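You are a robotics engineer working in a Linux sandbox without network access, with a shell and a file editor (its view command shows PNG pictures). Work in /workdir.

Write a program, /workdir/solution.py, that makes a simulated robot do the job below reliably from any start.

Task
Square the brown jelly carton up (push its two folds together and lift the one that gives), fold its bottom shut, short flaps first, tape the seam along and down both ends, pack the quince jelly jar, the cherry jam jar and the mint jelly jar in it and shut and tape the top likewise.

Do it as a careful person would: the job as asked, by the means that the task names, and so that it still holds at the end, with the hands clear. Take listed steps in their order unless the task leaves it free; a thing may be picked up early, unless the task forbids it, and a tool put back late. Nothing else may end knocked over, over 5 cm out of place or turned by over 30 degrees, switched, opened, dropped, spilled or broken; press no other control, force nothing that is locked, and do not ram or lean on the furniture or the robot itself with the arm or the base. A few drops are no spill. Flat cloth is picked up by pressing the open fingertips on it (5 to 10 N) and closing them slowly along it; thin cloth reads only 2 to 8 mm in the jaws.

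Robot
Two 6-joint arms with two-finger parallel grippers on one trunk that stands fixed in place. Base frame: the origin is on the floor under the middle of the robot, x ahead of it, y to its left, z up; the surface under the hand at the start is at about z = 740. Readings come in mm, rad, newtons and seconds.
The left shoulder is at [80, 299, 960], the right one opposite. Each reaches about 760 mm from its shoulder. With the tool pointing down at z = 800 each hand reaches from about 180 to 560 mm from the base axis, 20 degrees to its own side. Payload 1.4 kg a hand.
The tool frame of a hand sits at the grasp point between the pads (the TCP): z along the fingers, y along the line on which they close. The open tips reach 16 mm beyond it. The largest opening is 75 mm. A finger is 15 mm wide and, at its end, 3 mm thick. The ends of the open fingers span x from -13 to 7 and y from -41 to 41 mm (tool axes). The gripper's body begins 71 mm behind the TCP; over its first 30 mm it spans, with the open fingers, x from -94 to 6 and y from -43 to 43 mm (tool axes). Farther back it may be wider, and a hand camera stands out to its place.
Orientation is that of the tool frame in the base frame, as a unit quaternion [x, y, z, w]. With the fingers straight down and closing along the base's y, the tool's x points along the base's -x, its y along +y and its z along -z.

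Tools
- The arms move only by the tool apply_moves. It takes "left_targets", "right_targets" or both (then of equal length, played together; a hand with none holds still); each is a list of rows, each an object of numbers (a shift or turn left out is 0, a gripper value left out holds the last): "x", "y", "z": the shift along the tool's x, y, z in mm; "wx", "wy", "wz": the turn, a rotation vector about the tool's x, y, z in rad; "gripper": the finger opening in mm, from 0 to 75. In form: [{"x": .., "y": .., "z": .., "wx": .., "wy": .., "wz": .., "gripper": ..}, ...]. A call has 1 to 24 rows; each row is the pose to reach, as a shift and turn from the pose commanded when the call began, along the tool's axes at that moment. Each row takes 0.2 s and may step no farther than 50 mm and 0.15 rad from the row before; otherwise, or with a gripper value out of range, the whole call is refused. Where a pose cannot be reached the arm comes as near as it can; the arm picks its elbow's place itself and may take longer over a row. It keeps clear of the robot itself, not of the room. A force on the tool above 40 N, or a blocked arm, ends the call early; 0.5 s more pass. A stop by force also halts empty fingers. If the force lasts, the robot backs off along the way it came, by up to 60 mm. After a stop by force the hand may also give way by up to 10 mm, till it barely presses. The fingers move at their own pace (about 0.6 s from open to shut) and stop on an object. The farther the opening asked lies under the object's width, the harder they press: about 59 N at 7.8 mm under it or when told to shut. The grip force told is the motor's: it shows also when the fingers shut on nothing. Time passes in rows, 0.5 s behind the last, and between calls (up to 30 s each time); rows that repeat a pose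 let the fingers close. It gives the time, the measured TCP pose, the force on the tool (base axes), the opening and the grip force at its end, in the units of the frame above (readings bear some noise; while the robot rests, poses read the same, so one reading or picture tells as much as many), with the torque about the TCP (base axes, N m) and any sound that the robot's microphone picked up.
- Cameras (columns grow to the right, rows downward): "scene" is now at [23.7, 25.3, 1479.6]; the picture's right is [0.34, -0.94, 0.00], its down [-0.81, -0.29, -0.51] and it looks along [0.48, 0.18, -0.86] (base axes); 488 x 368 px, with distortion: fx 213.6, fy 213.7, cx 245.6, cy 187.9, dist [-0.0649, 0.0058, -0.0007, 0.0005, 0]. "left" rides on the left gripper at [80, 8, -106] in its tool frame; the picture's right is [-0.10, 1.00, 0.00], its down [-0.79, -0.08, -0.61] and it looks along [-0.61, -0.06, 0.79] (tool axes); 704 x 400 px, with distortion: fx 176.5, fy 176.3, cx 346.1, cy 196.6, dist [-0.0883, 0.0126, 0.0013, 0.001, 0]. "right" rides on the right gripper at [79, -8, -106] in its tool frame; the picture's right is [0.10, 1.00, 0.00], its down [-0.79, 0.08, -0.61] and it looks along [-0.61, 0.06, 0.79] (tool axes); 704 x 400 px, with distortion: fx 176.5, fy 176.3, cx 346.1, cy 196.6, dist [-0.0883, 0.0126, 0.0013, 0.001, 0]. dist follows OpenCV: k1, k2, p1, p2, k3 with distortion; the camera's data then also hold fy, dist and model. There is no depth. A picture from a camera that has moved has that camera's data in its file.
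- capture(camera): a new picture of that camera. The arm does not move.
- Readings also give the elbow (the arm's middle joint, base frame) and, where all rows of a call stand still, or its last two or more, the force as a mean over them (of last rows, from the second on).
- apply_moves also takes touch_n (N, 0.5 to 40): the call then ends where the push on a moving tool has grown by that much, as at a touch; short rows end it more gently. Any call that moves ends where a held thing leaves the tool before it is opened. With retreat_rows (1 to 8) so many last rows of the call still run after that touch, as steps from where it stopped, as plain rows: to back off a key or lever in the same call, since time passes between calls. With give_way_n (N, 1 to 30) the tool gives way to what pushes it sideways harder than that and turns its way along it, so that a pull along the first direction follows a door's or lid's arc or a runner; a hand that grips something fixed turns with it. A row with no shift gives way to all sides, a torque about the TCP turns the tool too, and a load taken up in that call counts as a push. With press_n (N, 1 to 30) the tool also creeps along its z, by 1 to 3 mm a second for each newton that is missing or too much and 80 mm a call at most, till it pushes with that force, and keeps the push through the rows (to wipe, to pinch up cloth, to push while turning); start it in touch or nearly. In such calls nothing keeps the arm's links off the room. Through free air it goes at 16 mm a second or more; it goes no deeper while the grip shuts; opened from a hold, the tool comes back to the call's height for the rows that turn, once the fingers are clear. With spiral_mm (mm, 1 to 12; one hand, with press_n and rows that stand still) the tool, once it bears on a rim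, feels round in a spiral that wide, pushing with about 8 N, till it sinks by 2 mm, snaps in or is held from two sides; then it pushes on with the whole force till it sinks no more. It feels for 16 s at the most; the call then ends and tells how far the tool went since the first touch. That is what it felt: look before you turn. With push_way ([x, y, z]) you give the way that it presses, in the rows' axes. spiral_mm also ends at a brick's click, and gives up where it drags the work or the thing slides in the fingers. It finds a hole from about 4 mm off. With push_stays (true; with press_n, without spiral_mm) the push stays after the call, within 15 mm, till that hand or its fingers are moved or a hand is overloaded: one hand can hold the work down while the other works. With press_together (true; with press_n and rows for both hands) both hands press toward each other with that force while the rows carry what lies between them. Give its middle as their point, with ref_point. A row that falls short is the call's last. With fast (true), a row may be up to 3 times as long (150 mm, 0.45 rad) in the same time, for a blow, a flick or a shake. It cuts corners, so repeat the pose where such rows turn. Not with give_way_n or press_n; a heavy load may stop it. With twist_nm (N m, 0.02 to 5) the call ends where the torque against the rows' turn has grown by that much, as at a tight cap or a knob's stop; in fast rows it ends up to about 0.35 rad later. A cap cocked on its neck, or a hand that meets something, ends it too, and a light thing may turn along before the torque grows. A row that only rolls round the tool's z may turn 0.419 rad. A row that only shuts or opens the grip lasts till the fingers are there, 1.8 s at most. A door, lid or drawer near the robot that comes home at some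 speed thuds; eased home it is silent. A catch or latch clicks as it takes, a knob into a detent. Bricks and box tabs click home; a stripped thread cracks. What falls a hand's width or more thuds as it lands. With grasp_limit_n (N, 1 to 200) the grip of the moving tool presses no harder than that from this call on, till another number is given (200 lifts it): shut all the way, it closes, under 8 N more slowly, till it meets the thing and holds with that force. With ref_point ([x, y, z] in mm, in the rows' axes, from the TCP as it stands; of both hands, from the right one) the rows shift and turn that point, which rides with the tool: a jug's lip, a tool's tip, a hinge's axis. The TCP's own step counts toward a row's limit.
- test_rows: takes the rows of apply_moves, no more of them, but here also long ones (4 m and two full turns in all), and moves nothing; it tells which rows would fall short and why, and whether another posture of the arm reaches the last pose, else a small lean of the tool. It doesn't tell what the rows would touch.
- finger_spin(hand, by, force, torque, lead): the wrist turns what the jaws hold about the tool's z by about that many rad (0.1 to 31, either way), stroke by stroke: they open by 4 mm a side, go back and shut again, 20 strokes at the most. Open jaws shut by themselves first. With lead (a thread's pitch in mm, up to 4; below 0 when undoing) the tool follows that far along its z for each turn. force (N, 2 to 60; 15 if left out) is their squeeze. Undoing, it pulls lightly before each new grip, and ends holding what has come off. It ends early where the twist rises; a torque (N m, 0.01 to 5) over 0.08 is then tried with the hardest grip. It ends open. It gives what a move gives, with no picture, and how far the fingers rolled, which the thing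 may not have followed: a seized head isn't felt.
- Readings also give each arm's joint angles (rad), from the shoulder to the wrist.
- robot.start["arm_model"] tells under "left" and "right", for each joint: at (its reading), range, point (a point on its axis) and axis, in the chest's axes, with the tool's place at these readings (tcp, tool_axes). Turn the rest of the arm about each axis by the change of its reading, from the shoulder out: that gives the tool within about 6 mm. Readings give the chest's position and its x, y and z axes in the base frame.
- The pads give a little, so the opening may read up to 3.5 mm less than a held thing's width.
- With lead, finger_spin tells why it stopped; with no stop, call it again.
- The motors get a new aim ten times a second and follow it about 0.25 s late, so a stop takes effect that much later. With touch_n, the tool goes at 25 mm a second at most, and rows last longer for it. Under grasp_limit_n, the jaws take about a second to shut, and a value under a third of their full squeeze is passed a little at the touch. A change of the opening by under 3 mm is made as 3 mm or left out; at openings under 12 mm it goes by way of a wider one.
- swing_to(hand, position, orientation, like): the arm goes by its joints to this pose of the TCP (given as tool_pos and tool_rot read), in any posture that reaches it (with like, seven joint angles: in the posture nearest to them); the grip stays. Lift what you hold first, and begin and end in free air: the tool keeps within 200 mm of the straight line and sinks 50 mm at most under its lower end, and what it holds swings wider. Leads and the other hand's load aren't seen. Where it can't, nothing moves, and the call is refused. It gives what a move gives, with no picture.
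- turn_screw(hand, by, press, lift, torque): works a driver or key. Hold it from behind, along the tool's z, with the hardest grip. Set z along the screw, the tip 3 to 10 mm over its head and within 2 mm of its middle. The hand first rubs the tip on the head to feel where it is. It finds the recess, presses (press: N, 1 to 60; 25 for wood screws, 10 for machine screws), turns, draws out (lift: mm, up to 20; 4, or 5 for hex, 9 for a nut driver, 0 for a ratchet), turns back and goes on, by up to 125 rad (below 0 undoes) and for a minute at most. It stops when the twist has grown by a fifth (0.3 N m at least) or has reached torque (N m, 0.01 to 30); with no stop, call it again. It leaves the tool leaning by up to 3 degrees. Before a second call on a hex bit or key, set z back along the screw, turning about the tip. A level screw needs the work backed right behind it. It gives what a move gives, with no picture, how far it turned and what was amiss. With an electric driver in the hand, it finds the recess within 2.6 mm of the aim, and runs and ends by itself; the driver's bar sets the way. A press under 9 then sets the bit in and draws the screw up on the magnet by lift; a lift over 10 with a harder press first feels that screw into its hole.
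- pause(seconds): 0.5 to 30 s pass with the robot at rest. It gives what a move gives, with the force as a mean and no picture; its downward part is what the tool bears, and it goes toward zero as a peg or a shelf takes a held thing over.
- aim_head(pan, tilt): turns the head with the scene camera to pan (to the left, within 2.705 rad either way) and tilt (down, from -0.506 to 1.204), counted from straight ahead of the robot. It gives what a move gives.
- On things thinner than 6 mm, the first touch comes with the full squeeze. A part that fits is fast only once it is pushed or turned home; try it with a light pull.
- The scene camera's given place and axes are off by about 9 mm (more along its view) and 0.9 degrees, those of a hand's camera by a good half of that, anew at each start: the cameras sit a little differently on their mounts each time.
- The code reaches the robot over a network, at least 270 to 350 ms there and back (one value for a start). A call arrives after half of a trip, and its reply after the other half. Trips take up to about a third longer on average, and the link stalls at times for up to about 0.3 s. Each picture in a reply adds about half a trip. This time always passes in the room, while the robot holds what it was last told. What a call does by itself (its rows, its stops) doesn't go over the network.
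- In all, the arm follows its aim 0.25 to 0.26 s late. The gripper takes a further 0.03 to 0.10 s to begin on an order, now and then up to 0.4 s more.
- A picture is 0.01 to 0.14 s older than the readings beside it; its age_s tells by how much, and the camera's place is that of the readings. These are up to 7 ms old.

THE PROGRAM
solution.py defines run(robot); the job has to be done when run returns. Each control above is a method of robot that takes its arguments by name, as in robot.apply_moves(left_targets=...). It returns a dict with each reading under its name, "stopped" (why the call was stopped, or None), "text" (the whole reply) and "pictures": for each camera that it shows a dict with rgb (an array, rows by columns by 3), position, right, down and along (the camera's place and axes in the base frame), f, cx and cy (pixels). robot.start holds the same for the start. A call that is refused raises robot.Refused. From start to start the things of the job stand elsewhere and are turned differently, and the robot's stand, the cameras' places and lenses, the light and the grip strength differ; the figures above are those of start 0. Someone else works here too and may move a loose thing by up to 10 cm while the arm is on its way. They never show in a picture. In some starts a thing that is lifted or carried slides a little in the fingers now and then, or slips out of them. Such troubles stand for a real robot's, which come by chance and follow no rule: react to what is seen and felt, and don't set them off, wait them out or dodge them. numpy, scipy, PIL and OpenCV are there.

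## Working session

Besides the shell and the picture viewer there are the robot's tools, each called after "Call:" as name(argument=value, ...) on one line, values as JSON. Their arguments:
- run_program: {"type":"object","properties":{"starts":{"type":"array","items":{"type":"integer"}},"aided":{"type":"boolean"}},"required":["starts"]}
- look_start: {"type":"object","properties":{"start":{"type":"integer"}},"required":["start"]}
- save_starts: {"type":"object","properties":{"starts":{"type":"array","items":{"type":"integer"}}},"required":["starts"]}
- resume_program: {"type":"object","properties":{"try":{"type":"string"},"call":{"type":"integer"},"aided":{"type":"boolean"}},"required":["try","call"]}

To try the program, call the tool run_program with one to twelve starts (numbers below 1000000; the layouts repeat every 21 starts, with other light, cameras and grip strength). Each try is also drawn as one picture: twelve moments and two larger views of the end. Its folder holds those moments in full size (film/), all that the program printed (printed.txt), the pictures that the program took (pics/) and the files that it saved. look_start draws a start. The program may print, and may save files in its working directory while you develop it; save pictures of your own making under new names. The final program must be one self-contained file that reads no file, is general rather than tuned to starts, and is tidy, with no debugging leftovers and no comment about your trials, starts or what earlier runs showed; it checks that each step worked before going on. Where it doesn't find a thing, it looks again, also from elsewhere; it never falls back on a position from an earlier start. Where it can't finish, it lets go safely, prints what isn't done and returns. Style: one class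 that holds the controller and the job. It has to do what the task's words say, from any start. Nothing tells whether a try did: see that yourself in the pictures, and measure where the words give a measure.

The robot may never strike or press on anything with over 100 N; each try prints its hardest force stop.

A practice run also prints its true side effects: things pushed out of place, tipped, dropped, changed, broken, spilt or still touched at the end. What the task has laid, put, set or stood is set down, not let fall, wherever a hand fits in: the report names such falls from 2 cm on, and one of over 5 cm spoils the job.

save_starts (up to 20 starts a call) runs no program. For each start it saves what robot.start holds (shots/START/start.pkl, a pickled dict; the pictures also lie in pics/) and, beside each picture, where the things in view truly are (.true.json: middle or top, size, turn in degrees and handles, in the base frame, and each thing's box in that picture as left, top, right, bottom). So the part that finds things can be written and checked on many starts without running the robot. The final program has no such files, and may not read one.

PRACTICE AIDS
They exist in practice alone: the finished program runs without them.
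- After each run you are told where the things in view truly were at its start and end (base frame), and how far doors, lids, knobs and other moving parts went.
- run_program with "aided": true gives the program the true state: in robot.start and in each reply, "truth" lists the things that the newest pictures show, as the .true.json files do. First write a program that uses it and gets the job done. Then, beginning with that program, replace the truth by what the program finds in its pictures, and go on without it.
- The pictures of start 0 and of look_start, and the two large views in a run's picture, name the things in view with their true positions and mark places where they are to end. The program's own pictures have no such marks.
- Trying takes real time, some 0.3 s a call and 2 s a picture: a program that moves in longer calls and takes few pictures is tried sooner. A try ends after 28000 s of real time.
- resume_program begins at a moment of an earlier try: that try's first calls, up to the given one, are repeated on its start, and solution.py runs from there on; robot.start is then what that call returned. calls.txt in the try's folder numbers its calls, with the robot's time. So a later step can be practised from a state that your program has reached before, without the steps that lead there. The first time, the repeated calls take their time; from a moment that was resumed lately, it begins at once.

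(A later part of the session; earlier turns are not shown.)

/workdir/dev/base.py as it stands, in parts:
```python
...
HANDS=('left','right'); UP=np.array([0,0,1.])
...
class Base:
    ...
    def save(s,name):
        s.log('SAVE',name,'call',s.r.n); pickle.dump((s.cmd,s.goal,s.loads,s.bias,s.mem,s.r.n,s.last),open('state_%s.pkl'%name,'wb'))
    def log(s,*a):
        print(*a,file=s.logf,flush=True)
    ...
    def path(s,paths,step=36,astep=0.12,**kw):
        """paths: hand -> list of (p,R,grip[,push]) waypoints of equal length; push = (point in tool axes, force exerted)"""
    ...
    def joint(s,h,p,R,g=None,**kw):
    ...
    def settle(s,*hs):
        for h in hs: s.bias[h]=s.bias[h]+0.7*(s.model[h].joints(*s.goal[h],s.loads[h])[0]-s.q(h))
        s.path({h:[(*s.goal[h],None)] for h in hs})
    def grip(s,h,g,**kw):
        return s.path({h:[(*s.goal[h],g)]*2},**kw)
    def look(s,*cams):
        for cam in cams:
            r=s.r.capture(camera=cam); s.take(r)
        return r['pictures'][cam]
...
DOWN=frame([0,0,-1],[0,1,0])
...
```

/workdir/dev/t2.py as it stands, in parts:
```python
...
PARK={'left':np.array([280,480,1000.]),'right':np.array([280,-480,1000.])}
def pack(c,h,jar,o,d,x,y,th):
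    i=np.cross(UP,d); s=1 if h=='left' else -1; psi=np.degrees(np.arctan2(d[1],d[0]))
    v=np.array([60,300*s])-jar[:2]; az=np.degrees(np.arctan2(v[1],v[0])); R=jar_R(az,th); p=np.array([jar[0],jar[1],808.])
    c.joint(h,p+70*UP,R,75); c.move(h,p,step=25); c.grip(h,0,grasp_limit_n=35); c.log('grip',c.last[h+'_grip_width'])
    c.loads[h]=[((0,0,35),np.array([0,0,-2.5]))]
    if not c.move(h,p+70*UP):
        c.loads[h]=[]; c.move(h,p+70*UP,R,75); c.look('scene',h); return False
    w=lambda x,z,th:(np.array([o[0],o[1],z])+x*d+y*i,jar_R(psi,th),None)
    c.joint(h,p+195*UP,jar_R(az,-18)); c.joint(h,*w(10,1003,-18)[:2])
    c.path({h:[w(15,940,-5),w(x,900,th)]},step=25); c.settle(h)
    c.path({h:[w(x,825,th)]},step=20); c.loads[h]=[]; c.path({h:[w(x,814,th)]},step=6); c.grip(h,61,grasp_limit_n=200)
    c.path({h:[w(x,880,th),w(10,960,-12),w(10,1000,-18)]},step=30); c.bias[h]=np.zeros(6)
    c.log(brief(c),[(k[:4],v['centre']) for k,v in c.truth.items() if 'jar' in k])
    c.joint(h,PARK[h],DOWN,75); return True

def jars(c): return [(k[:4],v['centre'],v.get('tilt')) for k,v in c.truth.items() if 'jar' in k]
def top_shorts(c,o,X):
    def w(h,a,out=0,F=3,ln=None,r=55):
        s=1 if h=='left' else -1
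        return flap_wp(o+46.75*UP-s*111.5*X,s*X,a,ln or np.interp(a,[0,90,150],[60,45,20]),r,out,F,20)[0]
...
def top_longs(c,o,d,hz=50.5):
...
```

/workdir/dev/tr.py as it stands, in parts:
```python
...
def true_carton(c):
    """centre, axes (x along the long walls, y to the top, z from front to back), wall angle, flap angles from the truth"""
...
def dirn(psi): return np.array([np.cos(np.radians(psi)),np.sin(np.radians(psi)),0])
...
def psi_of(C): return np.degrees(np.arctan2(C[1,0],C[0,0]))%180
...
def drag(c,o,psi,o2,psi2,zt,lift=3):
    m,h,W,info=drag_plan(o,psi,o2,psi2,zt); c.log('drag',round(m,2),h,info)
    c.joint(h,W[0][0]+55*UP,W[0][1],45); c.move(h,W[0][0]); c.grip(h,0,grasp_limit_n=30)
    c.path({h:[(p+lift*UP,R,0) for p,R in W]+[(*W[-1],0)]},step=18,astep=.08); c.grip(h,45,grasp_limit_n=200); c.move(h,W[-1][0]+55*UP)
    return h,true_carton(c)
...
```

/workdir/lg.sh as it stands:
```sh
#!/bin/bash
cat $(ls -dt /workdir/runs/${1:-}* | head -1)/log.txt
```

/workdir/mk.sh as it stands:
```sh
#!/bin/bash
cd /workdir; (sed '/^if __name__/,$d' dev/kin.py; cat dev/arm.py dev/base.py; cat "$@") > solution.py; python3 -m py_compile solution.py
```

```bash
cd /workdir; for f in e3 e4 e5 e11 e13 e19 e20 e24 e28; do echo "#### $f"; cat dev/$f.py; done; ./lg.sh 057
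```

```text
#### e3
def run(robot):
    c=Base(robot); rng=np.random.default_rng(1)
    down=frame([0,0,-1],[0,1,0])
    park={'left':np.array([280,480,1000.]),'right':np.array([280,-480,1000.])}
    c.path({h:[(park[h],down,None)] for h in park})
    c.r.aim_head(pan=0,tilt=1.0); c.look('scene')
    T=c.truth; ins=T['inside']; o=np.array(ins['top'])+rot([0,0,1],ins['yaw'])@[75,44,-70]
    for h,s in(('left',1),('right',-1)):
        k=0
        while k<26:
            p=np.array([rng.uniform(250,600),s*rng.uniform(-100,350),rng.uniform(880,1060)])
            R=Rot.random(random_state=rng).as_matrix()
            q,m=ik(h,p,R)
            cam=p+R@[80,0,-106]; v=R.T@unit(o-cam)
            ang=np.degrees(np.arctan2(-v[0],v[2]))
            if m<0.1 or R[2,2]>-0.1 or abs(v[1])>0.6 or not -10<ang<(10 if abs(v[1])<.4 else 45) or cam[2]<920: continue
            q0=ik(h,*c.cmd[h])[0]; ok=True
            for t in np.linspace(0,1,15):
                pp,RR,L=fk(h,q0+(q-q0)*t,True)
                pts=np.array([pp,L[3],L[2],pp+RR@[80,0,-106],pp+RR@[-94,0,-80]])
                if pts[:,2].min()<870 or pts[:,0].min()<190 or pts[:,0].max()>720 or (s*pts[:,1]).min()<-200: ok=False
            if not ok: continue
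            c.joint(h,p,R); c.r.pause(seconds=0.5); c.look(h); k+=1
        c.move(h,c.cmd[h][0]+[0,0,0]); c.joint(h,park[h],down)
#### e4
def run(robot):
    c=Base(robot,6)
    c.r.aim_head(pan=0,tilt=1.0)
    c.quiet=True
    carry(c,'left',[517,249],[300,560],frame([0.2,0,-1],[0,1,0]),frame([0.2,0,-1],[0,1,0]))
    carry(c,'right',[336,-267],[270,-600],z=808)
    carry(c,'left',[635,-6],[400,560],frame([0.9,-0.5,-1],[0.5,1,0]),frame([1,0.25,-1],[-0.25,1,0]))
    c.quiet=False
    def at(o,yaw,x,z): return np.array([*o,740.])+rot(UP,yaw)@[x,0,z]
    R=frame([0.2,0,-1],[0,1,0]); loc={'left':(-60,8),'right':(210,12)}
    for h in HANDS: c.joint(h,tcp(at((478,25),-104,loc[h][0],70),R),R,0)
    P=(TIP,[0,0,-6])
    c.path({h:[(tcp(at((478,25),-104,*loc[h]),R),R,0),(tcp(at((478,25),-104,*loc[h]),R),R,0,P)] for h in HANDS},step=20)
    c.look('scene'); c.angles()
    c.path({h:[(tcp(at((400,75),-90,*loc[h]),R),R,0,P)] for h in HANDS},step=10); c.angles()
    c.path({h:[(tcp(at((400,75),-90,loc[h][0],70),R),R,0)] for h in HANDS}); c.look('scene'); c.angles()
    c.save('slid')
    t=c.truth['back wall']; t2=c.truth['left wall']; u=np.array(t['pivot'])-t2['centre']; u[2]=0; u=unit(u); o=np.array(t2['centre'])+35*u; o[2]=740
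    RL=side(1,50,u); RR=side(-1,50,u)
    c.joint('left',tcp(o-125*u+50*UP,RL),RL,0); c.joint('right',tcp(o+275*u+50*UP,RR),RR,0)
    c.path({'left':[(tcp(o-125*u+1*UP,RL),RL,0)],'right':[(tcp(o+275*u+6*UP,RR),RR,0)]}); c.settle(*HANDS)
    c.look('left','right','scene'); c.save('ready')
    for f in(2,6,10,14,18,22,26,30,34):
        c.path({'left':[(tcp(o-111*u+1*UP,RL),RL,0,(TIP,f*u))],'right':[(tcp(o+261*u+6*UP,RR),RR,0,(TIP,-f*u))]}); c.angles()
        if c.truth['left wall']['now']>8: break
    c.look('left','right','scene'); c.save('push')
#### e5
def run(robot):
    c=Base(robot,6,('008','ready'))
    u=np.array([0,-1.,0]); o=np.array([408,66,740.]); RL=side(1,50); RR=side(-1,50)
    def ang():
        T=c.truth; c.log('   ',[(k,T[k]['now'],T[k]['centre']) for k in('left wall','back wall') if k in T]); return T['left wall']['now']
    def wp(t,f,r=150,out=1):
        t=np.radians(t); e=u*np.cos(t)+UP*np.sin(t); n=u*np.sin(t)-UP*np.cos(t)
        return (tcp(o-111*u+1*UP,RL),RL,0,(TIP,f*u-UP)),(tcp(o+110*u+3*UP+(r+1)*e+out*n,RR),RR,0,(TIP,-f*u))
    def go(*W,**kw): c.path({'left':[w[0] for w in W],'right':[w[1] for w in W]},**kw)
    go(wp(1.5,3),wp(1.5,10)); go(wp(6,12)); ang()
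    for f in(15,18,21,24,27,30):
        go(wp(6,f))
        if ang()>3.5: break
    go(wp(7,10),wp(10,7),wp(15,5)); ang()
    go(wp(25,4),wp(35,4)); ang(); c.look('scene','right')
    go(wp(45,3,148,3),wp(55,3,145,4),wp(65,3,140,5)); ang()
    go(wp(65,0,140,30)); ang(); c.last=c.r.pause(seconds=3); c.take(c.last); ang()
    go(wp(60,0,125,5),wp(70,2,125,5),wp(80,2,125,5),wp(90,2,125,5),wp(100,2,125,5)); ang(); c.look('scene','right','left')
    go(wp(90,0,125,25)); ang(); c.last=c.r.pause(seconds=3); c.take(c.last); ang(); c.look('scene'); c.angles()
    c.save('square')
#### e11
def run(robot):
    c=Base(robot,6,('010','square')); c.quiet=True
    c.move('right',c.goal['right'][0]+[0,-40,60]); o,C,t=true_carton(c); u=C[:,0].copy(); u[2]=0
    f=o-75*(u*np.cos(np.radians(t))+UP*np.sin(np.radians(t))); f[2]=743
    RL=side(1,58,u)
    def fork(a,out=0,Fr=0,Ft=0):
        t=np.radians(a); e=u*np.cos(t)+UP*np.sin(t); n=u*np.sin(t)-UP*np.cos(t); b=unit(e+u)
        R=side(-1,min(62,90-a/2),u); corner=f+110*u+150*e+3/np.sin(t/2)*b
        return (tcp(corner-(12/np.tan(t/2)-out)*b,R),R,24,(TIP,-Fr*e-Ft*n))
    c.path({'left':[(tcp(f-114*u+0*UP,RL),RL,0)],'right':[fork(t,50)]}); c.path({'right':[fork(t,0)]},step=15); c.look('right')
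    c.path({'right':[fork(a,0,1,min(3,1+(a-t)/20)) for a in np.linspace(t,80,6)]+[fork(a,0,4,3) for a in(90,98,106)]}); true_carton(c)
    c.move('left',tcp(f-215*u+25*UP,RL)); true_carton(c)
    c.path({'right':[fork(a,0,4,3) for a in(114,122)]}); c.move('left',tcp(f-290*u+60*UP,side(1,35,u)),side(1,35,u))
    c.path({'right':[fork(a,0,3,3) for a in(130,136,141)]}); true_carton(c); c.look('scene'); c.log(c.force('right'))
    c.path({'right':[fork(a,0,2,(a-90)/20) for a in(130,120,110,100,90)]+[fork(88,0),fork(85,50)]}); o,C,t=true_carton(c)
    c.save('square2')
    X=C[:,0].copy(); X[2]=0
    c.move('right',c.goal['right'][0]+[0,-120,0]); c.move('left',c.goal['left'][0]+[0,0,100])
    o,C,t=turn(c,o,X,95,48)
    c.save('stood')
    c.path({h:[(c.goal[h][0]+[0,0,130],c.goal[h][1],0)] for h in HANDS})
    X=C[:,0].copy(); X[2]=0
    def short(a,out=0,r=58,F=0):
        w={}
        for h,s in(('left',1),('right',-1)):
            t=np.radians(a); i=s*X; way=UP*np.cos(t)+i*np.sin(t); n=UP*np.sin(t)-i*np.cos(t)
            z=lean(i,np.interp(a,[0,90,140],[50,35,25])); R=frame(z,np.cross(z,-i))
            w[h]=(tcp(o+46.75*UP-110*i+r*way+(5+out)*n,R),R,0,(TIP,-F*n))
        return w
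    w=short(0,30)
    for h in HANDS: c.joint(h,*w[h][:3])
    c.quiet=False
    for A in((0,15,30,45),(60,75,90),(105,120)):
        both(c,*[short(a,F=min(3,a/20)) for a in A]); true_carton(c)
    both(c,short(100),short(80),short(70,10),short(50,20,70)); true_carton(c); c.look('scene')
    both(c,*[short(a,F=min(3,a/30)) for a in(60,80,100,120,130,140)]); true_carton(c); c.look('scene')
    both(c,short(120),short(100),short(80),short(70,10),short(50,20,70)); true_carton(c); c.look('scene')
    c.save('shorts')
#### e13
def run(robot):
    c=Base(robot,6,('022','clamped')); c.quiet=True
    o,C,t=true_carton(c); X=X2=np.array([0,-1.,0])
    both(c,clamp(np.array([400,0,830.]),X,-50,0,8,20),step=10); o=np.array([400,0,818.]); both(c,clamp(o,X,-50,0,8,20),step=5); both(c,clamp(o,X,-50,0,0,20),clamp(o,X,-50,25,0,20),step=10)
    o,C,t=true_carton(c); X=C[:,0].copy(); X[2]=0; c.save('centred')
    o,C,t=turn(c,o,X,[390,0,866],X2,905,90,-50,keep=True); c.look('scene')
    if abs(C[2,1])<0.95: return
    both(c,clamp(o+40*UP,X2,10,40,0,25))
    c.save('stood')
    X=C[:,0].copy(); X[2]=0
    def short(a,out=0,r=58,F=0):
        w={}
        for h,s in(('left',1),('right',-1)):
            t=np.radians(a); i=s*X; way=UP*np.cos(t)+i*np.sin(t); n=UP*np.sin(t)-i*np.cos(t)
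            z=lean(i,np.interp(a,[0,90,140],[60,45,30])); R=frame(z,np.cross(z,-i))
            w[h]=(tcp(o+46.75*UP-110*i+r*way+(3+out)*n,R),R,20,(TIP,-F*n))
        return w
    both(c,short(0,30))
    c.quiet=False
    for A in((0,15,30,45),(60,75,90)):
        both(c,*[short(a,F=min(2,a/30)) for a in A]); true_carton(c)
    both(c,short(80),short(60),short(40),short(25,10)); true_carton(c); c.look('scene')
    both(c,*[short(a,F=2) for a in(60,80,100,115)]); true_carton(c)
    both(c,short(100),short(80),short(60),short(40,10)); true_carton(c)
    both(c,*[short(a,F=2) for a in(60,80,100,120,130,140)]); true_carton(c); c.look('scene')
    both(c,short(120),short(100),short(80),short(70,10),short(50,20,70)); true_carton(c); c.look('scene')
    c.save('shorts')
#### e19
def run(robot):
    c=Base(robot,6,('024','stood')); c.quiet=True
    o,C,t=true_carton(c); X=C[:,0].copy(); X[2]=0
    def F(): c.log('      F',c.force('left').round(1),c.force('right').round(1))
    def f(A,o=o,**k): fold(c,o,X,111.5,46.75,A,g=20,**k); F()
    f([0],out=30)
    for a in(0,10,20,30,50,70,95): f([a],F=0)
    c.log('drag'); d=np.array([1.,0,0])
    for k in(10,20,30,20,0,-20,0): f([95],o=o+k*d,r=35,F=4)
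    o,C,t=true_carton(c); X=C[:,0].copy(); X[2]=0
    def deep(A):
        both(c,*[{hh:flap_wp(o+46.75*UP-s*111.5*X,s*X,a,np.interp(a,[0,90,150],[60,45,20]),55,0,3,20)[0] for hh,s in(('left',1),('right',-1))} for a in A]); true_carton(c); F()
    deep([95,110,125,140]); deep([150]); c.last=c.r.pause(seconds=10); c.take(c.last); true_carton(c); deep([140,120,100,80,60])
    c.path({h:[(c.goal[h][0]+[0,s*110,50],c.goal[h][1],0)] for h,s in(('left',1),('right',-1))}); c.save('shorts')
    o,C,t=spin(c,o,90,-10,890,[390,0])
    c.path({h:[(c.goal[h][0]+[0,s*40,0],c.goal[h][1],0)] for h,s in(('left',1),('right',-1))})
    i=np.cross(dirn(0),UP); o=np.array([390,0,866.])
    both(c,clamp(o+25*UP,i,0,50,0,15,78,70)); both(c,clamp(o+25*UP,i,0,0,0,15,78,70),step=12); both(c,clamp(o+25*UP,i,0,0,3,15,78,70))
    both(c,clamp(o+25*UP,i,0,0,0,15,78,70),clamp(o+25*UP,i,0,25,0,15,78,70),step=12); o,C,t=true_carton(c); c.save('aligned')
    fold(c,o,i,76.5,50.5,[0],out=25)
    for A in([0],[10],[20],[30],[50],[70],[90]): fold(c,o,i,76.5,50.5,A,r=50,F=2); F()
    c.look('scene'); true_carton(c); c.save('longs')
#### e20
def run(robot):
    c=Base(robot,6,('030','shorts')); c.quiet=True
    o,C,t=true_carton(c)
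    c.joint('right',[400,-400,950],DOWN,60)
    take_gun(c,'right',np.array([539,-406,769.]),rot(UP,10),gun_grip(0,False,-75))
    put_gun(c,'right',np.array([400,-440,769.]),rot(UP,80)); c.look('scene'); true_gun(c)
    c.save('staged')
    h,(o,C,t)=drag(c,o,psi_of(C),[410,30],160,992)
    d=dirn(160); i=np.cross(UP,d); AZ={'left':-65,'right':65}; S=(('left',1),('right',-1))
    c.move('left',c.goal['left'][0]+[-20,200,0])
    for h,s in S: c.joint(h,*poke(o-s*150*i+140*UP,AZ[h],60)[:3])
    o,C,t=true_carton(c); c.save('placed'); assert np.linalg.norm(o[:2]-[410,30])<20
    def rep():
        for h,s in S:
            p,F=tip_now(c,h); e=p-(o+50.5*UP-s*76.5*i); c.log('    ',h[0],'in %.0f up %.0f along %.0f'%(s*e@i,e[2],e@d),'F in %.1f up %.1f al %.1f'%(s*F@i,F[2],F@d))
    def f(A,F,r=58,out=0):
        W=[]
        for a in A:
            W.append({})
            for h,s in S:
                p,f=flap_pt(o+50.5*UP-s*76.5*i,s*i,a,r,out,F); W[-1][h]=poke(p+s*d*np.clip(a/90,0,1)*30,AZ[h],np.interp(a,[0,90],[60,45]),0,f)
        both(c,*W); true_carton(c); rep()
    f([0],0,out=25); f([0],0)
    for a,F in((15,3),(30,4),(50,5),(70,6),(90,7),(90,10)): f([a],F)
    c.save('longs')
    at=lambda across,along,up=0:o+(54.5+up)*UP+across*i+along*d
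    c.path({'left':[poke(at(0,48),-65,45,50,-10*UP),poke(at(0,48),-65,45,50,-18*UP)]},step=8); true_carton(c); rep(); c.look('scene')
    c.path({'right':[poke(at(18,-30),65,45),poke(at(150,-30,100),65,45)]}); true_carton(c); rep(); c.look('scene'); c.save('held')
    g,G=true_gun(c)
    c.joint('right',[380,-400,980],DOWN,60)
    take_gun(c,'right',g,G,gun_grip(20,True,-50)); c.look('right'); gun_now(c,'right')
    G=gun_axes(d,0); r=o-160*d+5*UP
    c.joint('right',*gun_wp(c,r+[0,-150,60],G)[:2]); c.path({'right':[gun_wp(c,r,G)]}); c.look('scene','left'); gun_now(c,'right'); true_carton(c); c.save('gun')
#### e24
def run(robot):
    c=Base(robot,6,('039','placed')); c.quiet=True
    o,C,t=true_carton(c)
    d=dirn(psi_of(C)); i=np.cross(UP,d)
    longs(c,o,d,err=6); c.look('scene'); c.save('held')
    g,G=np.array([398,-440,769.]),rot(UP,80)
    c.joint('right',[380,-400,980],DOWN,60)
    take_gun(c,'right',g,G,gun_grip(20,True,-50)); gun_now(c,'right')
    G=gun_axes(d,0); r=o-160*d+5*UP
    c.joint('right',*gun_wp(c,r+[-40,-120,20],gun_axes(dirn(130),0))[:2]); c.path({'right':[gun_wp(c,r,G)]}); gun_now(c,'right'); o,C,t=true_carton(c); c.save('gun')
    stroke(c,o,dirn(psi_of(C)))
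    c.look('scene'); c.joint('right',*gun_wp(c,np.array([400,-300,950.]),gun_axes(dirn(120),0))[:2]); c.look('scene'); true_carton(c)
    at=lambda across,along,up=0:o+(54.5+up)*UP+across*i+along*d
    c.path({'left':[poke(at(-52,20),-105,45,0),poke(at(-150,20,80),-65,60,0)]}); true_carton(c); c.save('taped'); c.look('scene')
#### e28
def run(robot):
    c=Base(robot,6,('049','aligned')); c.quiet=True
    o,C,t=true_carton(c)
    o,C,t=tip_over(c,o[0],866,925,420,853); c.look('scene'); c.save('half')
    o,C,t=tip_over(c,o[0]-14,853,885,345,806,a0=-42)
    for h in HANDS: c.joint(h,PARK[h],DOWN,75)
    c.look('scene'); true_carton(c); c.log([(k,v['centre']) for k,v in c.truth.items() if 'jar' in k or 'gun' in k]); c.save('flipped')
  CARTON [345.  -2. 792.] X [-1.    0.02 -0.  ] Y [-0.  0.  1.] open 87.5 bt=0 ft=1
UNREACHABLE left [397. 558. 878.] [-0.62522099  1.1510847   0.49480657  1.68641671  1.62412197 -0.06725125]
grip 49.3
[339.   1. 792.] 179 bb=90 bt=-1 fb=90 ft=1 lb=90 lt=-0 rb=90 rt=1 [('quin', [300.0, 559.0, 776.0]), ('cher', [256.0, 21.0, 783.0]), ('mint', [273.0, -598.0, 776.0])]
  CARTON [340.  -0. 792.] X [-1.    0.01 -0.  ] Y [-0.  0.  1.] open 87.5 bt=-1 ft=1
grip 49.7
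[339.  -0. 792.] 179 bb=90 bt=-1 fb=90 ft=-2 lb=90 lt=-0 rb=90 rt=1 [('quin', [300.0, 559.0, 776.0]), ('cher', [256.0, 20.0, 783.0]), ('mint', [314.0, -21.0, 782.0])]
  CARTON [340.  -1. 792.] X [-1.    0.01 -0.  ] Y [-0.  0.  1.] open 87.5 bt=-1 ft=-2
grip 49.7
[339.  -0. 792.] 179 bb=90 bt=-1 fb=90 ft=-1 lb=90 lt=-1 rb=90 rt=1 [('quin', [405.0, 22.0, 774.0]), ('cher', [256.0, 20.0, 783.0]), ('mint', [313.0, -21.0, 782.0])]
  CARTON [340.  -1. 792.] X [-1.    0.01 -0.  ] Y [-0.  0.  1.] open 87.5 bt=-1 ft=-1
SAVE packed call 261
0.4053201962661114 left (0, 0, 30, -1, np.float64(-89.3596074677773))
drag 0.41 left (0, 0, 30, -1, np.float64(-89.3596074677773))
  CARTON [404.   4. 792.] X [-0.05  1.   -0.  ] Y [0. 0. 1.] open 87.4 bb=90 bt=-1 fb=90 ft=-0 lb=90 lt=-1 rb=90 rt=1
[('quin', [430.0, -60.0, 774.0], 89), ('cher', [419.0, 88.0, 783.0], 0), ('mint', [381.0, 29.0, 782.0], 8)]
SAVE across call 269
[404.   4. 792.] 93 bb=90 bt=-1 fb=90 ft=-0 lb=90 lt=2 rb=90 rt=1 [(array([397., 120., 891.]), array([-0. , -0.2, -0.6])), (array([ 411., -110.,  894.]), array([-0.3, -0.1,  0.1]))]
[404.   4. 792.] 93 bb=90 bt=-1 fb=90 ft=-0 lb=90 lt=96 rb=90 rt=97 [(array([398.,  64., 839.]), array([-0.1,  0.4,  4.7])), (array([404., -56., 840.]), array([-0.2, -0.6,  5.3]))]
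[404.   4. 792.] 93 bb=90 bt=-1 fb=90 ft=-0 lb=90 lt=113 rb=90 rt=103 [(array([396.,  61., 832.]), array([-0. , -2.6, 11.4])), (array([402., -56., 825.]), array([-0.1,  1.3,  4.2]))]
[404.   4. 792.] 93 bb=90 bt=-1 fb=90 ft=-0 lb=90 lt=120 rb=90 rt=103 [(array([397.,  61., 832.]), array([-0.1, -2.5, 11.5])), (array([419., -56., 818.]), array([-1.5,  4.9, 10.3]))]
[404.   4. 792.] 93 bb=90 bt=-1 ft=-0 lt=71 rt=61 [(array([401.,  82., 882.]), array([ 0.5, -0.9, -1. ])), (array([408., -71., 882.]), array([ 0.2,  1.4, -1.6]))]
  CARTON [404.   4. 792.] X [-0.05  1.   -0.  ] Y [-0.  0.  1.] open 87.4 bb=90 bt=-1 ft=-0 lt=71 rt=61
[('quin', [430.0, -60.0, 774.0], 90), ('cher', [419.0, 88.0, 783.0], 0), ('mint', [381.0, 28.0, 782.0], 8)]
SAVE shorts call 280
```

```bash
cd /workdir; cat dev/vis.py dev/an.py dev/calib.py dev/calib4.py; cat dev/cal.json; cat v.py; ls runs | tr '\n' ' '
```

```text
import cv2
from scipy.optimize import least_squares
UP=np.array([0,0,1.])
class View:
    def __init__(s,pic):
        s.rgb=pic['rgb']; s.R=Rot.from_matrix(np.column_stack([pic['right'],pic['down'],pic['along']])).as_matrix(); s.t=np.array(pic['position'],float)
        s.f=np.array([pic['f'],pic.get('fy',pic['f'])]); s.c=np.array([pic['cx'],pic['cy']]); s.dist=np.array(pic['dist'],float)
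        im=cv2.GaussianBlur(s.rgb.astype(np.float32),(0,0),0.6)+2
        lg=np.log(im); rb=lg[...,0]-lg[...,2]; gm=lg[...,1]-(lg[...,0]+lg[...,2])/2
        s.lum=np.log(im.mean(2))
        ok=(im.mean(2)>60)&(im.max(2)<245)&(np.abs(rb)<0.35)
        a=np.percentile(rb[ok],25); b=np.median(gm[ok&(rb<a+0.05)])
        s.warm=rb-a; s.green=gm-b
        s.opp=(im[...,0]*np.exp(-a)-im[...,2])
    def distort(s,x):
        k1,k2,p1,p2,k3=s.dist; r2=(x**2).sum(-1,keepdims=True); a,b=x[...,:1],x[...,1:]
        return x*(1+r2*(k1+r2*(k2+r2*k3)))+np.concatenate([2*p1*a*b+p2*(r2+2*a*a),p1*(r2+2*b*b)+2*p2*a*b],-1)
    def project(s,P,R=None,t=None):
        X=(np.asarray(P)-(s.t if t is None else t))@(s.R if R is None else R)
        x=X[...,:2]/np.maximum(X[...,2:],1e-3+np.linalg.norm(X[...,:2],axis=-1,keepdims=True)/3.5)
        return s.distort(x)*s.f+s.c
    def rays(s,uv):
        d=(np.asarray(uv,float)-s.c)/s.f; x=d.copy()
        for _ in range(25): x+=0.7*(d-s.distort(x))
        v=np.concatenate([x,np.ones_like(x[...,:1])],-1)@s.R.T
        return v/np.linalg.norm(v,axis=-1,keepdims=True)
    def on_plane(s,uv,z):
        v=s.rays(uv); return s.t+v*((z-s.t[2])/np.minimum(v[...,2:],-1e-3))
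    def sample(s,img,uv):
        u=np.asarray(uv,np.float32).reshape(-1,uv.shape[-2],2)
        return cv2.remap(img,u[...,0],u[...,1],cv2.INTER_LINEAR,borderMode=cv2.BORDER_REPLICATE).reshape(uv.shape[:-1]+img.shape[2:])
    def inside(s,uv,m=3):
        h,w=s.lum.shape
        return (uv[...,0]>m)&(uv[...,0]<w-1-m)&(uv[...,1]>m)&(uv[...,1]<h-1-m)

def carton_panels(open_deg,flaps):
    """Mid-surface rectangles (origin, edge a, edge b) in the carton's frame: x along the front wall, y to the top flaps, z inward from the front wall's outer face."""
    t=np.radians(open_deg); e=np.array([np.cos(t),0,np.sin(t)]); X=np.array([1.,0,0]); Y=np.array([0,1.,0])
    a=np.array([-110,0,3.]); corners=[a,a+220*X,a+220*X+150*e,a+150*e]
    walls=[]; fl=[]
    for k in range(4):
        p,q=corners[k],corners[(k+1)%4]; d=unit(q-p); inward=np.cross(d,Y); L=np.linalg.norm(q-p); h=46.75 if k%2 else 50.5
        walls.append((p-1.5*inward-h*Y,d*L,2*h*Y))
        for j,sg in enumerate((-1,1)):
            f=np.radians(flaps[4*j+k]); way=sg*Y*np.cos(f)+inward*np.sin(f); out=sg*Y*np.sin(f)-inward*np.cos(f)
            fl.append((p+sg*h*Y+1.5*out+2*d,d*(L-4),76*way))
    return np.array(walls+fl[0::2]+fl[1::2])

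def hits(panels,o,d):
    """distances along rays d from o to every panel (inf where missed)"""
    O,A,B=panels[:,0],panels[:,1],panels[:,2]; N=np.cross(A,B)
    with np.errstate(all='ignore'):
        t=((O-o)*N).sum(1)/(d@N.T)
        a=(((o-O)*A).sum(1)+t*(d@A.T))/(A*A).sum(1); b=(((o-O)*B).sum(1)+t*(d@B.T))/(B*B).sum(1)
    return np.where((t>0)&(a>=0)&(a<=1)&(b>=0)&(b<=1),t,np.inf)
import sys,pickle,glob,numpy as np
sys.path.insert(0,'/workdir/dev')
from kin import *
np.set_printoptions(precision=3,suppress=True,linewidth=170)
def rundir(n):
    return sorted(glob.glob('/workdir/runs/%s*'%n))[-1] if n!='L' else sorted(glob.glob('/workdir/runs/*'),key=lambda x:int(x.split('/')[-1].split('_')[0]))[-1]
def load(n):
    out=[]; f=open(rundir(n)+'/calls.pkl','rb')
    while True:
        try: out.append(pickle.load(f))
        except EOFError: return out
def jac(m,q):
    p0,R0=fk_model(m,q); J=[]
    for i in(0,1,3,4,5,6):
        d=np.array(q,float); d[i]+=1e-5; p,R=fk_model(m,d)
        J.append(np.r_[(p-p0)/1000,Rot.from_matrix(R@R0.T).as_rotvec()]/1e-5)
    return np.array(J).T
def pose(r,h): return np.array(r[h+'_tool_pos']),Rot.from_quat(r[h+'_tool_rot']).as_matrix()
import sys; sys.path.insert(0,'/workdir/dev')
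from an import *
exec(open('/workdir/dev/vis.py').read())
def outline(v,pan):
    P=[];T=[];E=[];N=[]
    for O,A,B in pan:
        n=unit(np.cross(A,B))
        for o,a,e in((O,A,-B),(O+B,A,B),(O,B,-A),(O+A,B,A)):
            k=int(np.linalg.norm(a)/7); s=(np.arange(k)+.5)/k
            P.append(o+s[:,None]*a); T+=[unit(a)]*k; E+=[unit(e)]*k; N+=[n]*k
    P=np.vstack(P);T=np.array(T);E=np.array(E);N=np.array(N)
    uv=v.project(P); t=v.project(P+T)-uv; t/=np.linalg.norm(t,axis=1,keepdims=True); n=t[:,::-1]*[1,-1]
    n*=np.sign(((v.project(P+E)-uv)*n).sum(1))[:,None]
    P=P+1.5*N*np.sign(((v.project(P+N)-uv)*n).sum(1))[:,None]; uv=v.project(P)
    ok=v.inside(uv,6)
    for d in(0.7,4): ok&=np.isinf(hits(pan,v.t,v.rays(uv+d*n)).min(1))
    return P[ok],uv[ok],n[ok]
def fit(v,pan,draw=None):
    R0,t0=v.R.copy(),v.t.copy(); x=np.zeros(6)
    for rng in(28,16,8,4,3):
        P,uv,n=outline(v,pan)
        s=np.arange(-rng-3,rng+3.1,0.5); S=uv[:,None]+s[None,:,None]*n[:,None]
        w=v.sample(v.warm,S); L=v.sample(v.lum,S); o=v.sample(v.opp,S)
        br=np.clip(w/0.5,0,1)
        g=np.where((L[:,12:]>np.log(65))&(w[:,:-12]>0.45)&(w[:,12:]<0.25),(o[:,4:-8]-o[:,8:-4]),0)
        k=g.argmax(1); best=g.max(1); i=np.arange(len(k)); km=np.clip(k,1,g.shape[1]-2)
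        den=g[i,km-1]-2*g[i,km]+g[i,km+1]; sub=np.where(den<-1e-6,0.5*(g[i,km-1]-g[i,km+1])/np.minimum(den,-1e-6),0).clip(-1,1)
        ok=best>8; m=uv+(s[k+6]+sub*0.5)[:,None]*n
        P,m,n=P[ok],m[ok],n[ok]
        if len(P)<20: return None
        def res(x): 
            R=Rot.from_rotvec(x[3:]/200).as_matrix()@R0
            return np.r_[((v.project(P,R,t0+x[:3])-m)*n).sum(1),x/30]
        r=least_squares(res,x,loss='cauchy',f_scale=max(rng/6,0.5)); x=r.x
        v.R=Rot.from_rotvec(x[3:]/200).as_matrix()@R0; v.t=t0+x[:3]
    e=res(x)[:-6]; J=r.jac; sd=np.sqrt(np.diag(np.linalg.inv(J.T@J)))*0.5
    return x,np.median(np.abs(e)),(np.abs(e)<1).sum(),sd,m
def world(pan,R,t):
    out=pan@R.T; out[:,0]+=t; return out
if __name__=='__main__':
  out={}
  for run in sys.argv[1:]:
    C=load(run); T={}
    for n,k,r in C:
        for t in r.get('truth',[]): T[t['name'].replace('brown jelly carton ','')]=t
    loc={'back bottom flap':(150,-88.5),'back top flap':(150,88.5),'front bottom flap':(0,-88.5),'left bottom flap':(-35,-84.75),'left top flap':(-35,84.75),'left wall':(-35,0),'back wall':(150,0),'right wall':(185,0),'front top flap':(0,88.5),'right bottom flap':(185,-84.75)}
    A=np.array([loc[k] for k in loc if k in T]); B=np.array([T[k]['centre'][:2] for k in loc if k in T])
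    f=lambda x:(A@rot(UP,x[2])[:2,:2].T+x[:2]-B).ravel()
    x=least_squares(f,[450,0,T['inside']['yaw']]).x; print(x)
    pan=world(carton_panels(2.4,np.zeros(8)),rot(UP,x[2]),np.r_[x[:2],740])
    rows=[]; last=C[0][2]
    for n,k,r in C[1:]:
        if n!='capture': last=r; continue
        h=k['camera']; v=View(r['pictures'][h]); R0,t0=v.R.copy(),v.t.copy(); o=fit(v,pan)
        if o is None: continue
        if h=='scene': print('scene',o[0][:3],np.degrees(o[0][3:]/200),o[1:3]); continue
        p,R=pose(last,h); dR=v.R@R0.T; tip=v.t+dR@(p-t0)
        rows.append(dict(h=h,q=ik(h,p,R)[0],p=p,R=R,dR=dR,dt=v.t-t0,t0=t0,R0=R0,sd=o[3],n=o[2],e=o[1],rgb=v.rgb))
        if len(rows)%4==0: print(h,'q',rows[-1]['q'].round(1),'dtcp',(tip-p).round(1),'drot',np.degrees(o[0][3:]/200).round(1),'e %.2f n %d'%o[1:3],'sd',o[3].max().round(1))
    out[run]=rows
  pickle.dump(out,open('/workdir/tmp/calib.pkl','wb'))
import sys,json; sys.path.insert(0,'/workdir/dev')
from an import *
exec(open('/workdir/dev/arm.py').read())
from scipy.optimize import least_squares
D=pickle.load(open('/workdir/tmp/calib.pkl','rb'))
SD=np.r_[[.035]*6,[5]*3,[.02]*3,[6]*3,[.008]*3]
def fit(c1,c2,show=False):
  tot=[];out={}
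  for run,rows in D.items():
    for h in('left','right'):
      rs=[r for r in rows if r['h']==h and r['sd'].max()<4 and r['e']<0.45]
      mount=(rs[0]['R'].T@(rs[0]['t0']-rs[0]['p']),rs[0]['R'].T@rs[0]['R0']); o=np.array([60,300 if h=='left' else -300,900.])
      T=[torques(h,r['q'],[],True) for r in rs]
      def res(x):
        x=x*SD; out=[]; B=rv(x[9:12])
        for r,t in zip(rs,T):
            p,R=fk(h,r['q']+x[:6]+np.radians(c1*t+c2*np.tanh(t/.05))); p=o+B@(p-o)+x[6:9]; R=B@R
            t,Rc=p+R@(mount[0]+x[12:15]),R@rv(x[15:18])@mount[1]; dR=Rot.from_matrix(r['dR']@r['R0']@Rc.T).as_rotvec()
            out+=[r['t0']+r['dt']-t+np.cross(dR,np.array([450,0,750])-t),np.degrees(dR)*3]
        return np.r_[np.concatenate(out),x/SD]
      s=least_squares(res,np.zeros(18),loss='soft_l1',f_scale=2); e=s.fun[:-18].reshape(-1,6); x=s.x*SD; tot.append(s.cost)
      if show: print(run,h,'rms mm %.1f deg %.2f'%(np.sqrt((e[:,:3]**2).mean()),np.sqrt((e[:,3:]**2).mean())/3),np.degrees(x[:6]).round(1),x[6:9].round(1),np.degrees(x[9:12]).round(1),x[12:15].round(1),np.degrees(x[15:]).round(1))
      out.setdefault(run.split('start')[1],{})[h]=x.tolist()
  print(c1,c2,np.round(tot),round(sum(tot))); return out
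A=np.array
json.dump(fit(A([.05,.05,.04,.12,.26,.2]),A([0,0,0,.15,.15,.15])),open('/workdir/dev/cal.json','w'))
{"6": {"left": [-0.00853099995462755, 0.0021920726551281594, -0.002015155838601235, -0.008784174771363996, -0.0452858431981092, 0.08586489986164249, -2.843849307105831, 6.492654533532878, -4.894530534291178, 0.002235425317605538, -0.02147477479582697, 0.002774980671217713, 5.786624767453423, 4.448065361390845, -7.721314120752557, -0.0031297718772432524, 0.007346961699214351, -0.003780058885196913], "right": [0.004393909420995219, -0.0008871298350380516, -0.006327278500333111, 0.03280436440351052, 0.02019676482963776, -0.024230774937569297, 7.532579387082322, 2.705766981991438, -2.3678738737914444, -0.0025903967700743186, -0.008728760464178071, 0.0014322255449156216, 6.2161241171220265, -0.2657662497654157, -0.5343831211841287, 0.005558635980101152, -0.0006272942226837184, -0.0012223596399079993]}, "27": {"left": [-0.011396497036446677, -0.001683373415173599, -0.0005092485571359658, -0.00926335461572043, -0.046317689968455165, 0.08029370910958789, -4.613021820106139, 5.5151713784719245, -3.5391381282543772, 0.005126288816173902, -0.019775652913822946, 0.00369379316594803, -7.657685029836312, 3.1279060223846322, 3.5697008184060315, 0.0028638138459684513, -0.0011952232165551829, -0.0035938848903512063], "right": [0.004577859722890797, 0.0021474632005524536, -0.009793369102306784, 0.034795303438786326, 0.020260538601520862, -0.019309065202688405, 7.136806404509954, 2.7883073391870394, -3.121162846073888, -0.002260220724077255, -0.010854033648066056, 0.0014920755618176857, 9.129565905387548, -1.543935921971681, -3.1125707467661856, 0.0026650945686489203, -0.003640914688113242, -0.0007381106954987726]}, "8": {"left": [-0.010280008526284589, 0.006245596133550933, -0.009002038370169928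, 0.0361242377290046, -0.03521349055755323, 0.041002371278501704, 4.908605355127407, 2.5287298657109285, -4.987441357887076, 0.0056701545826192724, -0.02353881064711337, 0.003341162870357802, -11.957870444894235, 4.136264637427577, 9.140348097313876, 0.0025683147073958723, -0.010817516710391294, -0.002856547456906108], "right": [0.007703278904161949, 0.006083178959832363, -0.007239854534398872, 0.0032415335316897395, 0.031493707672187204, -0.038666158337482194, 0.08170923885592181, 4.253814858623538, -3.811526226906367, -0.0028718020379848302, -0.020447975386986443, 0.002502290310346828, -1.6845917406089659, -4.468027516285241, -2.315772867679562, -0.0071936706576472996, -0.004248870420612043, -0.0008264097154408325]}}#!/usr/bin/env python3
"""v.py run cols scale name[:x0,y0,x1,y1] ...  (hand pictures are turned by 180 degrees; crop applies after turning)"""
import sys,glob,cv2,numpy as np
run=sorted(glob.glob('/workdir/runs/%s*'%sys.argv[1]))[-1] if sys.argv[1]!='L' else sorted(glob.glob('/workdir/runs/*'),key=lambda x:int(x.split('/')[-1].split('_')[0]))[-1]
cols=int(sys.argv[2]); sc=float(sys.argv[3]); ims=[]
for a in sys.argv[4:]:
    n,_,crop=a.partition(':')
    for f in sorted(glob.glob(run+'/pics/'+n+'*.png')) or sorted(glob.glob(run+'/'+n+'*.png')):
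        if '000_' in f and n.startswith('*'): continue
        i=cv2.imread(f)
        if '/pics/' in f and 'scene' not in f: i=cv2.rotate(i,cv2.ROTATE_180)
        if crop:
            x0,y0,x1,y1=map(int,crop.split(',')); i=i[y0:y1,x0:x1]
        i=cv2.resize(i,None,fx=sc,fy=sc,interpolation=cv2.INTER_CUBIC if sc>1 else cv2.INTER_AREA)
        cv2.putText(i,f.split('/')[-1][:-4],(3,14),cv2.FONT_HERSHEY_SIMPLEX,0.5,(0,255,255),1)
        ims.append(i)
h=max(i.shape[0] for i in ims); w=max(i.shape[1] for i in ims); rows=(len(ims)+cols-1)//cols
M=np.zeros((rows*h,min(cols,len(ims))*w,3),np.uint8)
for k,i in enumerate(ims):
    r,c=divmod(k,cols); M[r*h:r*h+i.shape[0],c*w:c*w+i.shape[1]]=i
cv2.imwrite('/workdir/tmp/m.png',M); print(run,len(ims),M.shape)
002_start1 003_start6 004_start6 005_start6 006_start27 006_start6 006_start8 007_start6 008_start6 009_start6 010_start6 011_start6 012_start6 013_start6 014_start6 015_start6 016_start6 017_start6 018_start6 019_start6 020_start6 021_start6 022_start6 023_start6 024_start6 025_start6 026_start6 027_start6 028_start6 029_start6 030_start6 031_start6 032_start6 033_start6 034_start6 035_start6 036_start6 037_start6 038_start6 039_start6 040_start6 041_start6 042_start6 043_start6 044_start6 045_start6 046_start6 047_start6 048_start6 049_start6 050_start6 051_start6 052_start6 053_start6 054_start6 055_start6 056_start6 057_start6 
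```

```bash
cd /workdir; python3 - <<'E'
s=open('dev/t2.py').read()
s=s.replace("""    c.path({h:[w(15,940,-5),w(x,900,th)]},step=25); c.settle(h)
    c.path({h:[w(x,825,th)]},step=20); c.loads[h]=[]; c.path({h:[w(x,814,th)]},step=6); c.grip(h,61,grasp_limit_n=200)
""","""    x0=x if x>60 or x<0 else 15
    c.path({h:[w(15,940,-5),w(min(x0,62),900,th)]},step=25); c.settle(h)
    c.path({h:[w(min(x0,62),828,th),w(x,828,th)]},step=18); c.loads[h]=[]; c.path({h:[w(x,814 if x>0 else 811,th)]},step=6); c.grip(h,61,grasp_limit_n=200)
""")
open('dev/t2.py','w').write(s)
E
cat > dev/e31.py <<'E'
def run(robot):
    c=Base(robot,6,('054','flipped')); c.quiet=True
    o,C,t=true_carton(c); d=dirn(179); seen=dict(c.truth)
    for h,jar,x,y,th in(('left','cherry jam jar',76,-23,10),('right','mint jelly jar',46,24,4),('left','quince jelly jar',-4,-18,0)):
        while not pack(c,h,np.array(seen[jar]['centre']),o,d,x,y,th): seen.update(c.truth)
        c.look('scene'); o,C,t=true_carton(c); d=dirn(psi_of(C)); d*=-np.sign(d[0])
    c.save('packed')
    h,(o,C,t)=drag(c,o,psi_of(C),[400,0],90,918); c.log(jars(c)); c.joint(h,PARK[h],DOWN,20); c.save('across')
    X=dirn(psi_of(C)+180); o,C,t=top_shorts(c,o,X); c.look('scene'); c.log(jars(c)); c.save('shorts')
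    for h in HANDS: c.joint(h,PARK[h],DOWN,20)
    h,(o,C,t)=drag(c,o,psi_of(C),[450,10],150,918); c.log(jars(c)); c.joint(h,PARK[h],DOWN,20); c.look('scene'); o,C,t=true_carton(c); c.save('station')
    top_longs(c,o,dirn(psi_of(C))); c.look('scene'); c.save('held')
E
./mk.sh dev/tr.py dev/t2.py dev/e31.py
```

```text
(no output)
```

Call:
resume_program(try="054_start6", call=220, aided=true)

```text
start 6: the program crashed; ended at 581 s after 70 calls; force stops 0; side effects: none; picture: runs/058_start6/film.png
truly, at the start (base frame, mm): quince jelly jar middle [517.0, 249.0, 776.0], turned 7.0 degrees; brown jelly carton inside top [435.0, 36.0, 818.0], turned -104.0 degrees; cherry jam jar middle [635.0, -6.0, 776.0], turned -33.0 degrees; mint jelly jar middle [336.0, -267.0, 776.0], turned -78.0 degrees; brown jelly carton back bottom flap middle [356.0, -99.0, 751.0], turned to 0.0 degrees (shut 90.0, open 0.0); brown jelly carton left bottom flap middle [404.0, 80.0, 748.0], turned to 0.0 degrees (shut 90.0, open 0.0); brown jelly carton back wall middle [442.0, -121.0, 751.0], turned to 178.0 degrees (shut 90.0, open 0.0); brown jelly carton front bottom flap middle [392.0, 46.0, 742.0], turned to 0.0 degrees (shut 90.0, open 0.0); brown jelly carton left wall middle [487.0, 59.0, 748.0], turned to 2.0 degrees (shut 90.0, open 0.0); brown jelly carton back top flap middle [528.0, -142.0, 751.0], turned to 0.0 degrees (shut 90.0, open 0.0); brown jelly carton left top flap middle [569.0, 38.0, 748.0], turned to 0.0 degrees (shut 90.0, open 0.0); blue tape gun middle [539.0, -406.0, 769.0], turned 10.0 degrees
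truly, at the end (base frame, mm): brown jelly carton middle [410.0, -62.0, 792.0], turned 147.0 degrees; quince jelly jar middle [461.0, 17.0, 779.0], turned -78.0 degrees; cherry jam jar middle [392.0, 69.0, 783.0], turned -25.0 degrees; mint jelly jar middle [401.0, 7.0, 783.0], turned -58.0 degrees; blue tape gun middle [397.0, -444.0, 769.0], turned 80.0 degrees
truly, parts that move: brown jelly carton back bottom flap turns from 90 (shut) to 0 (open) degrees: 0 at the start, 0 to 90.2 on the way, 90 at the end; brown jelly carton left bottom flap turns from 90 (shut) to 0 (open) degrees: 0 at the start, 0 to 89.9 on the way, 89.7 at the end; brown jelly carton back wall turns from 90 (shut) to 0 (open) degrees: 178 at the start, 92.5 to 178 on the way, 92.6 at the end; brown jelly carton front bottom flap turns from 90 (shut) to 0 (open) degrees: 0 at the start, 0 to 90.1 on the way, 90 at the end; brown jelly carton left wall turns from 90 (shut) to 0 (open) degrees: 2 at the start, 2 to 87.5 on the way, 87.4 at the end; brown jelly carton back top flap turns from 90 (shut) to 0 (open) degrees: 0 at the start, -1.2 to 0.4 on the way, -1.2 at the end; brown jelly carton left top flap turns from 90 (shut) to 0 (open) degrees: 0 at the start, 0 to 159.4 on the way, 96 at the end; brown jelly carton front top flap turns from 90 (shut) to 0 (open) degrees: 0.7 at the start, -2 to 0.7 on the way, 0.2 at the end
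Traceback (most recent call last):
  File "solution.py", line 477, in run
    h,(o,C,t)=drag(c,o,psi_of(C),[450,10],150,918); c.log(jars(c)); c.joint(h,PARK[h],DOWN,20); c.look('scene'); o,C,t=true_carton(c); c.save('station')
                                                                                                                       ~~~~~~~~~~~^^^
  File "solution.py", line 213, in true_carton
    A=np.array(A);B=np.array(B); R=Rot.align_vectors(B-B.mean(0),A-A.mean(0))[0].as_matrix(); o=B.mean(0)-R@A.mean(0)
                                   ~~~~~~~~~~~~~~~~~^^^^^^^^^^^^^^^^^^^^^^^^^
  File "scipy/spatial/transform/_rotation.pyx", line 3560, in scipy.spatial.transform._rotation.Rotation.align_vectors
ValueError: Cannot align zero length primary vectors
```

```bash
cd /workdir; ./lg.sh | cut -c1-260; ./v.py L 4 1.3 '*scene:120,60,380,290'
```

```text
  CARTON [345.  -2. 792.] X [-1.    0.02 -0.  ] Y [-0.  0.  1.] open 87.5 bt=0 ft=1
UNREACHABLE left [397. 558. 878.] [-0.62522099  1.1510847   0.49480657  1.68641671  1.62412197 -0.06725125]
grip 49.3
[340.   3. 792.] 179 bb=90 bt=-1 fb=90 ft=1 lb=90 lt=-0 rb=90 rt=1 [('quin', [300.0, 559.0, 776.0]), ('cher', [256.0, 28.0, 783.0]), ('mint', [273.0, -598.0, 776.0])]
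  CARTON [340.   3. 792.] X [-1.    0.02 -0.  ] Y [-0.  0.  1.] open 87.5 bt=-1 ft=1
grip 49.7
[341.  -1. 792.] 178 bb=90 bt=-1 fb=90 ft=-2 lb=90 lt=-0 rb=90 rt=1 [('quin', [300.0, 559.0, 776.0]), ('cher', [258.0, 25.0, 783.0]), ('mint', [297.0, -23.0, 783.0])]
  CARTON [341.  -2. 792.] X [-1.    0.04 -0.  ] Y [-0.  0.  1.] open 87.5 bt=-1 ft=-2
grip 49.7
[341.  -1. 792.] 178 bb=90 bt=-1 fb=90 ft=-2 lb=90 lt=-0 rb=90 rt=1 [('quin', [344.0, 17.0, 780.0]), ('cher', [258.0, 25.0, 783.0]), ('mint', [297.0, -23.0, 783.0])]
  CARTON [341.  -2. 792.] X [-1.    0.04 -0.  ] Y [-0.  0.  1.] open 87.5 bt=-1 ft=-2
SAVE packed call 261
drag 0.41 left (0, 0, 30, -1, np.float64(-87.50000763600653))
  CARTON [399.   4. 792.] X [-0.05  1.   -0.  ] Y [0. 0. 1.] open 87.4 bb=90 bt=-1 fb=90 ft=0 lb=90 lt=-0 rb=90 rt=1
[('quin', [416.0, 2.0, 780.0], 0), ('cher', [417.0, 89.0, 783.0], 0), ('mint', [372.0, 45.0, 783.0], 0)]
SAVE across call 269
[399.   4. 792.] 93 bb=90 bt=-1 fb=90 ft=0 lb=90 lt=2 rb=90 rt=1 [(array([393., 119., 891.]), array([-0. , -0.2, -0.6])), (array([ 405., -110.,  894.]), array([-0.4, -0.2,  0.4]))]
[399.   4. 792.] 93 bb=90 bt=-1 fb=90 ft=-0 lb=90 lt=95 rb=90 rt=97 [(array([393.,  63., 839.]), array([ 0. , -0.1,  4.4])), (array([399., -56., 841.]), array([ 0. , -0.5,  5.2]))]
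[399.   4. 792.] 93 bb=90 bt=-1 fb=90 ft=-0 lb=90 lt=113 rb=90 rt=104 [(array([392.,  60., 831.]), array([-0.2, -2.2, 11.1])), (array([397., -58., 825.]), array([-0.3,  1. ,  4.7]))]
[399.   4. 792.] 93 bb=90 bt=-1 fb=90 ft=-0 lb=90 lt=159 rb=90 rt=104 [(array([392.,  60., 832.]), array([-0.2, -2.3, 11.2])), (array([398., -83., 793.]), array([-0.5,  3.2,  3.4]))]
[399.   4. 792.] 93 bb=90 bt=-1 ft=-0 lb=90 lt=96 rt=62 [(array([396.,  82., 881.]), array([ 0.5, -0.9, -1.3])), (array([402., -71., 882.]), array([-0.6,  0.6, -1.1]))]
  CARTON [399.   4. 792.] X [-0.05  1.   -0.  ] Y [-0.  0.  1.] open 87.4 bb=90 bt=-1 ft=-0 lb=90 lt=96 rt=62
[('quin', [416.0, 2.0, 779.0], 0), ('cher', [417.0, 89.0, 783.0], 0), ('mint', [372.0, 45.0, 783.0], 0)]
SAVE shorts call 280
drag 0.42 left (0, 0, 30, -1, np.float64(57.081004523843376))
  CARTON [450.   4. 792.] X [-0.83  0.55 -0.  ] Y [-0. -0.  1.] open 87.4 bb=90 bt=-1 ft=0 lb=90 lt=96 rt=62
[('quin', [461.0, 17.0, 779.0], 0), ('cher', [392.0, 69.0, 783.0], 0), ('mint', [401.0, 7.0, 783.0], 0)]
/workdir/runs/058_start6 7 (598, 1352, 3)
```

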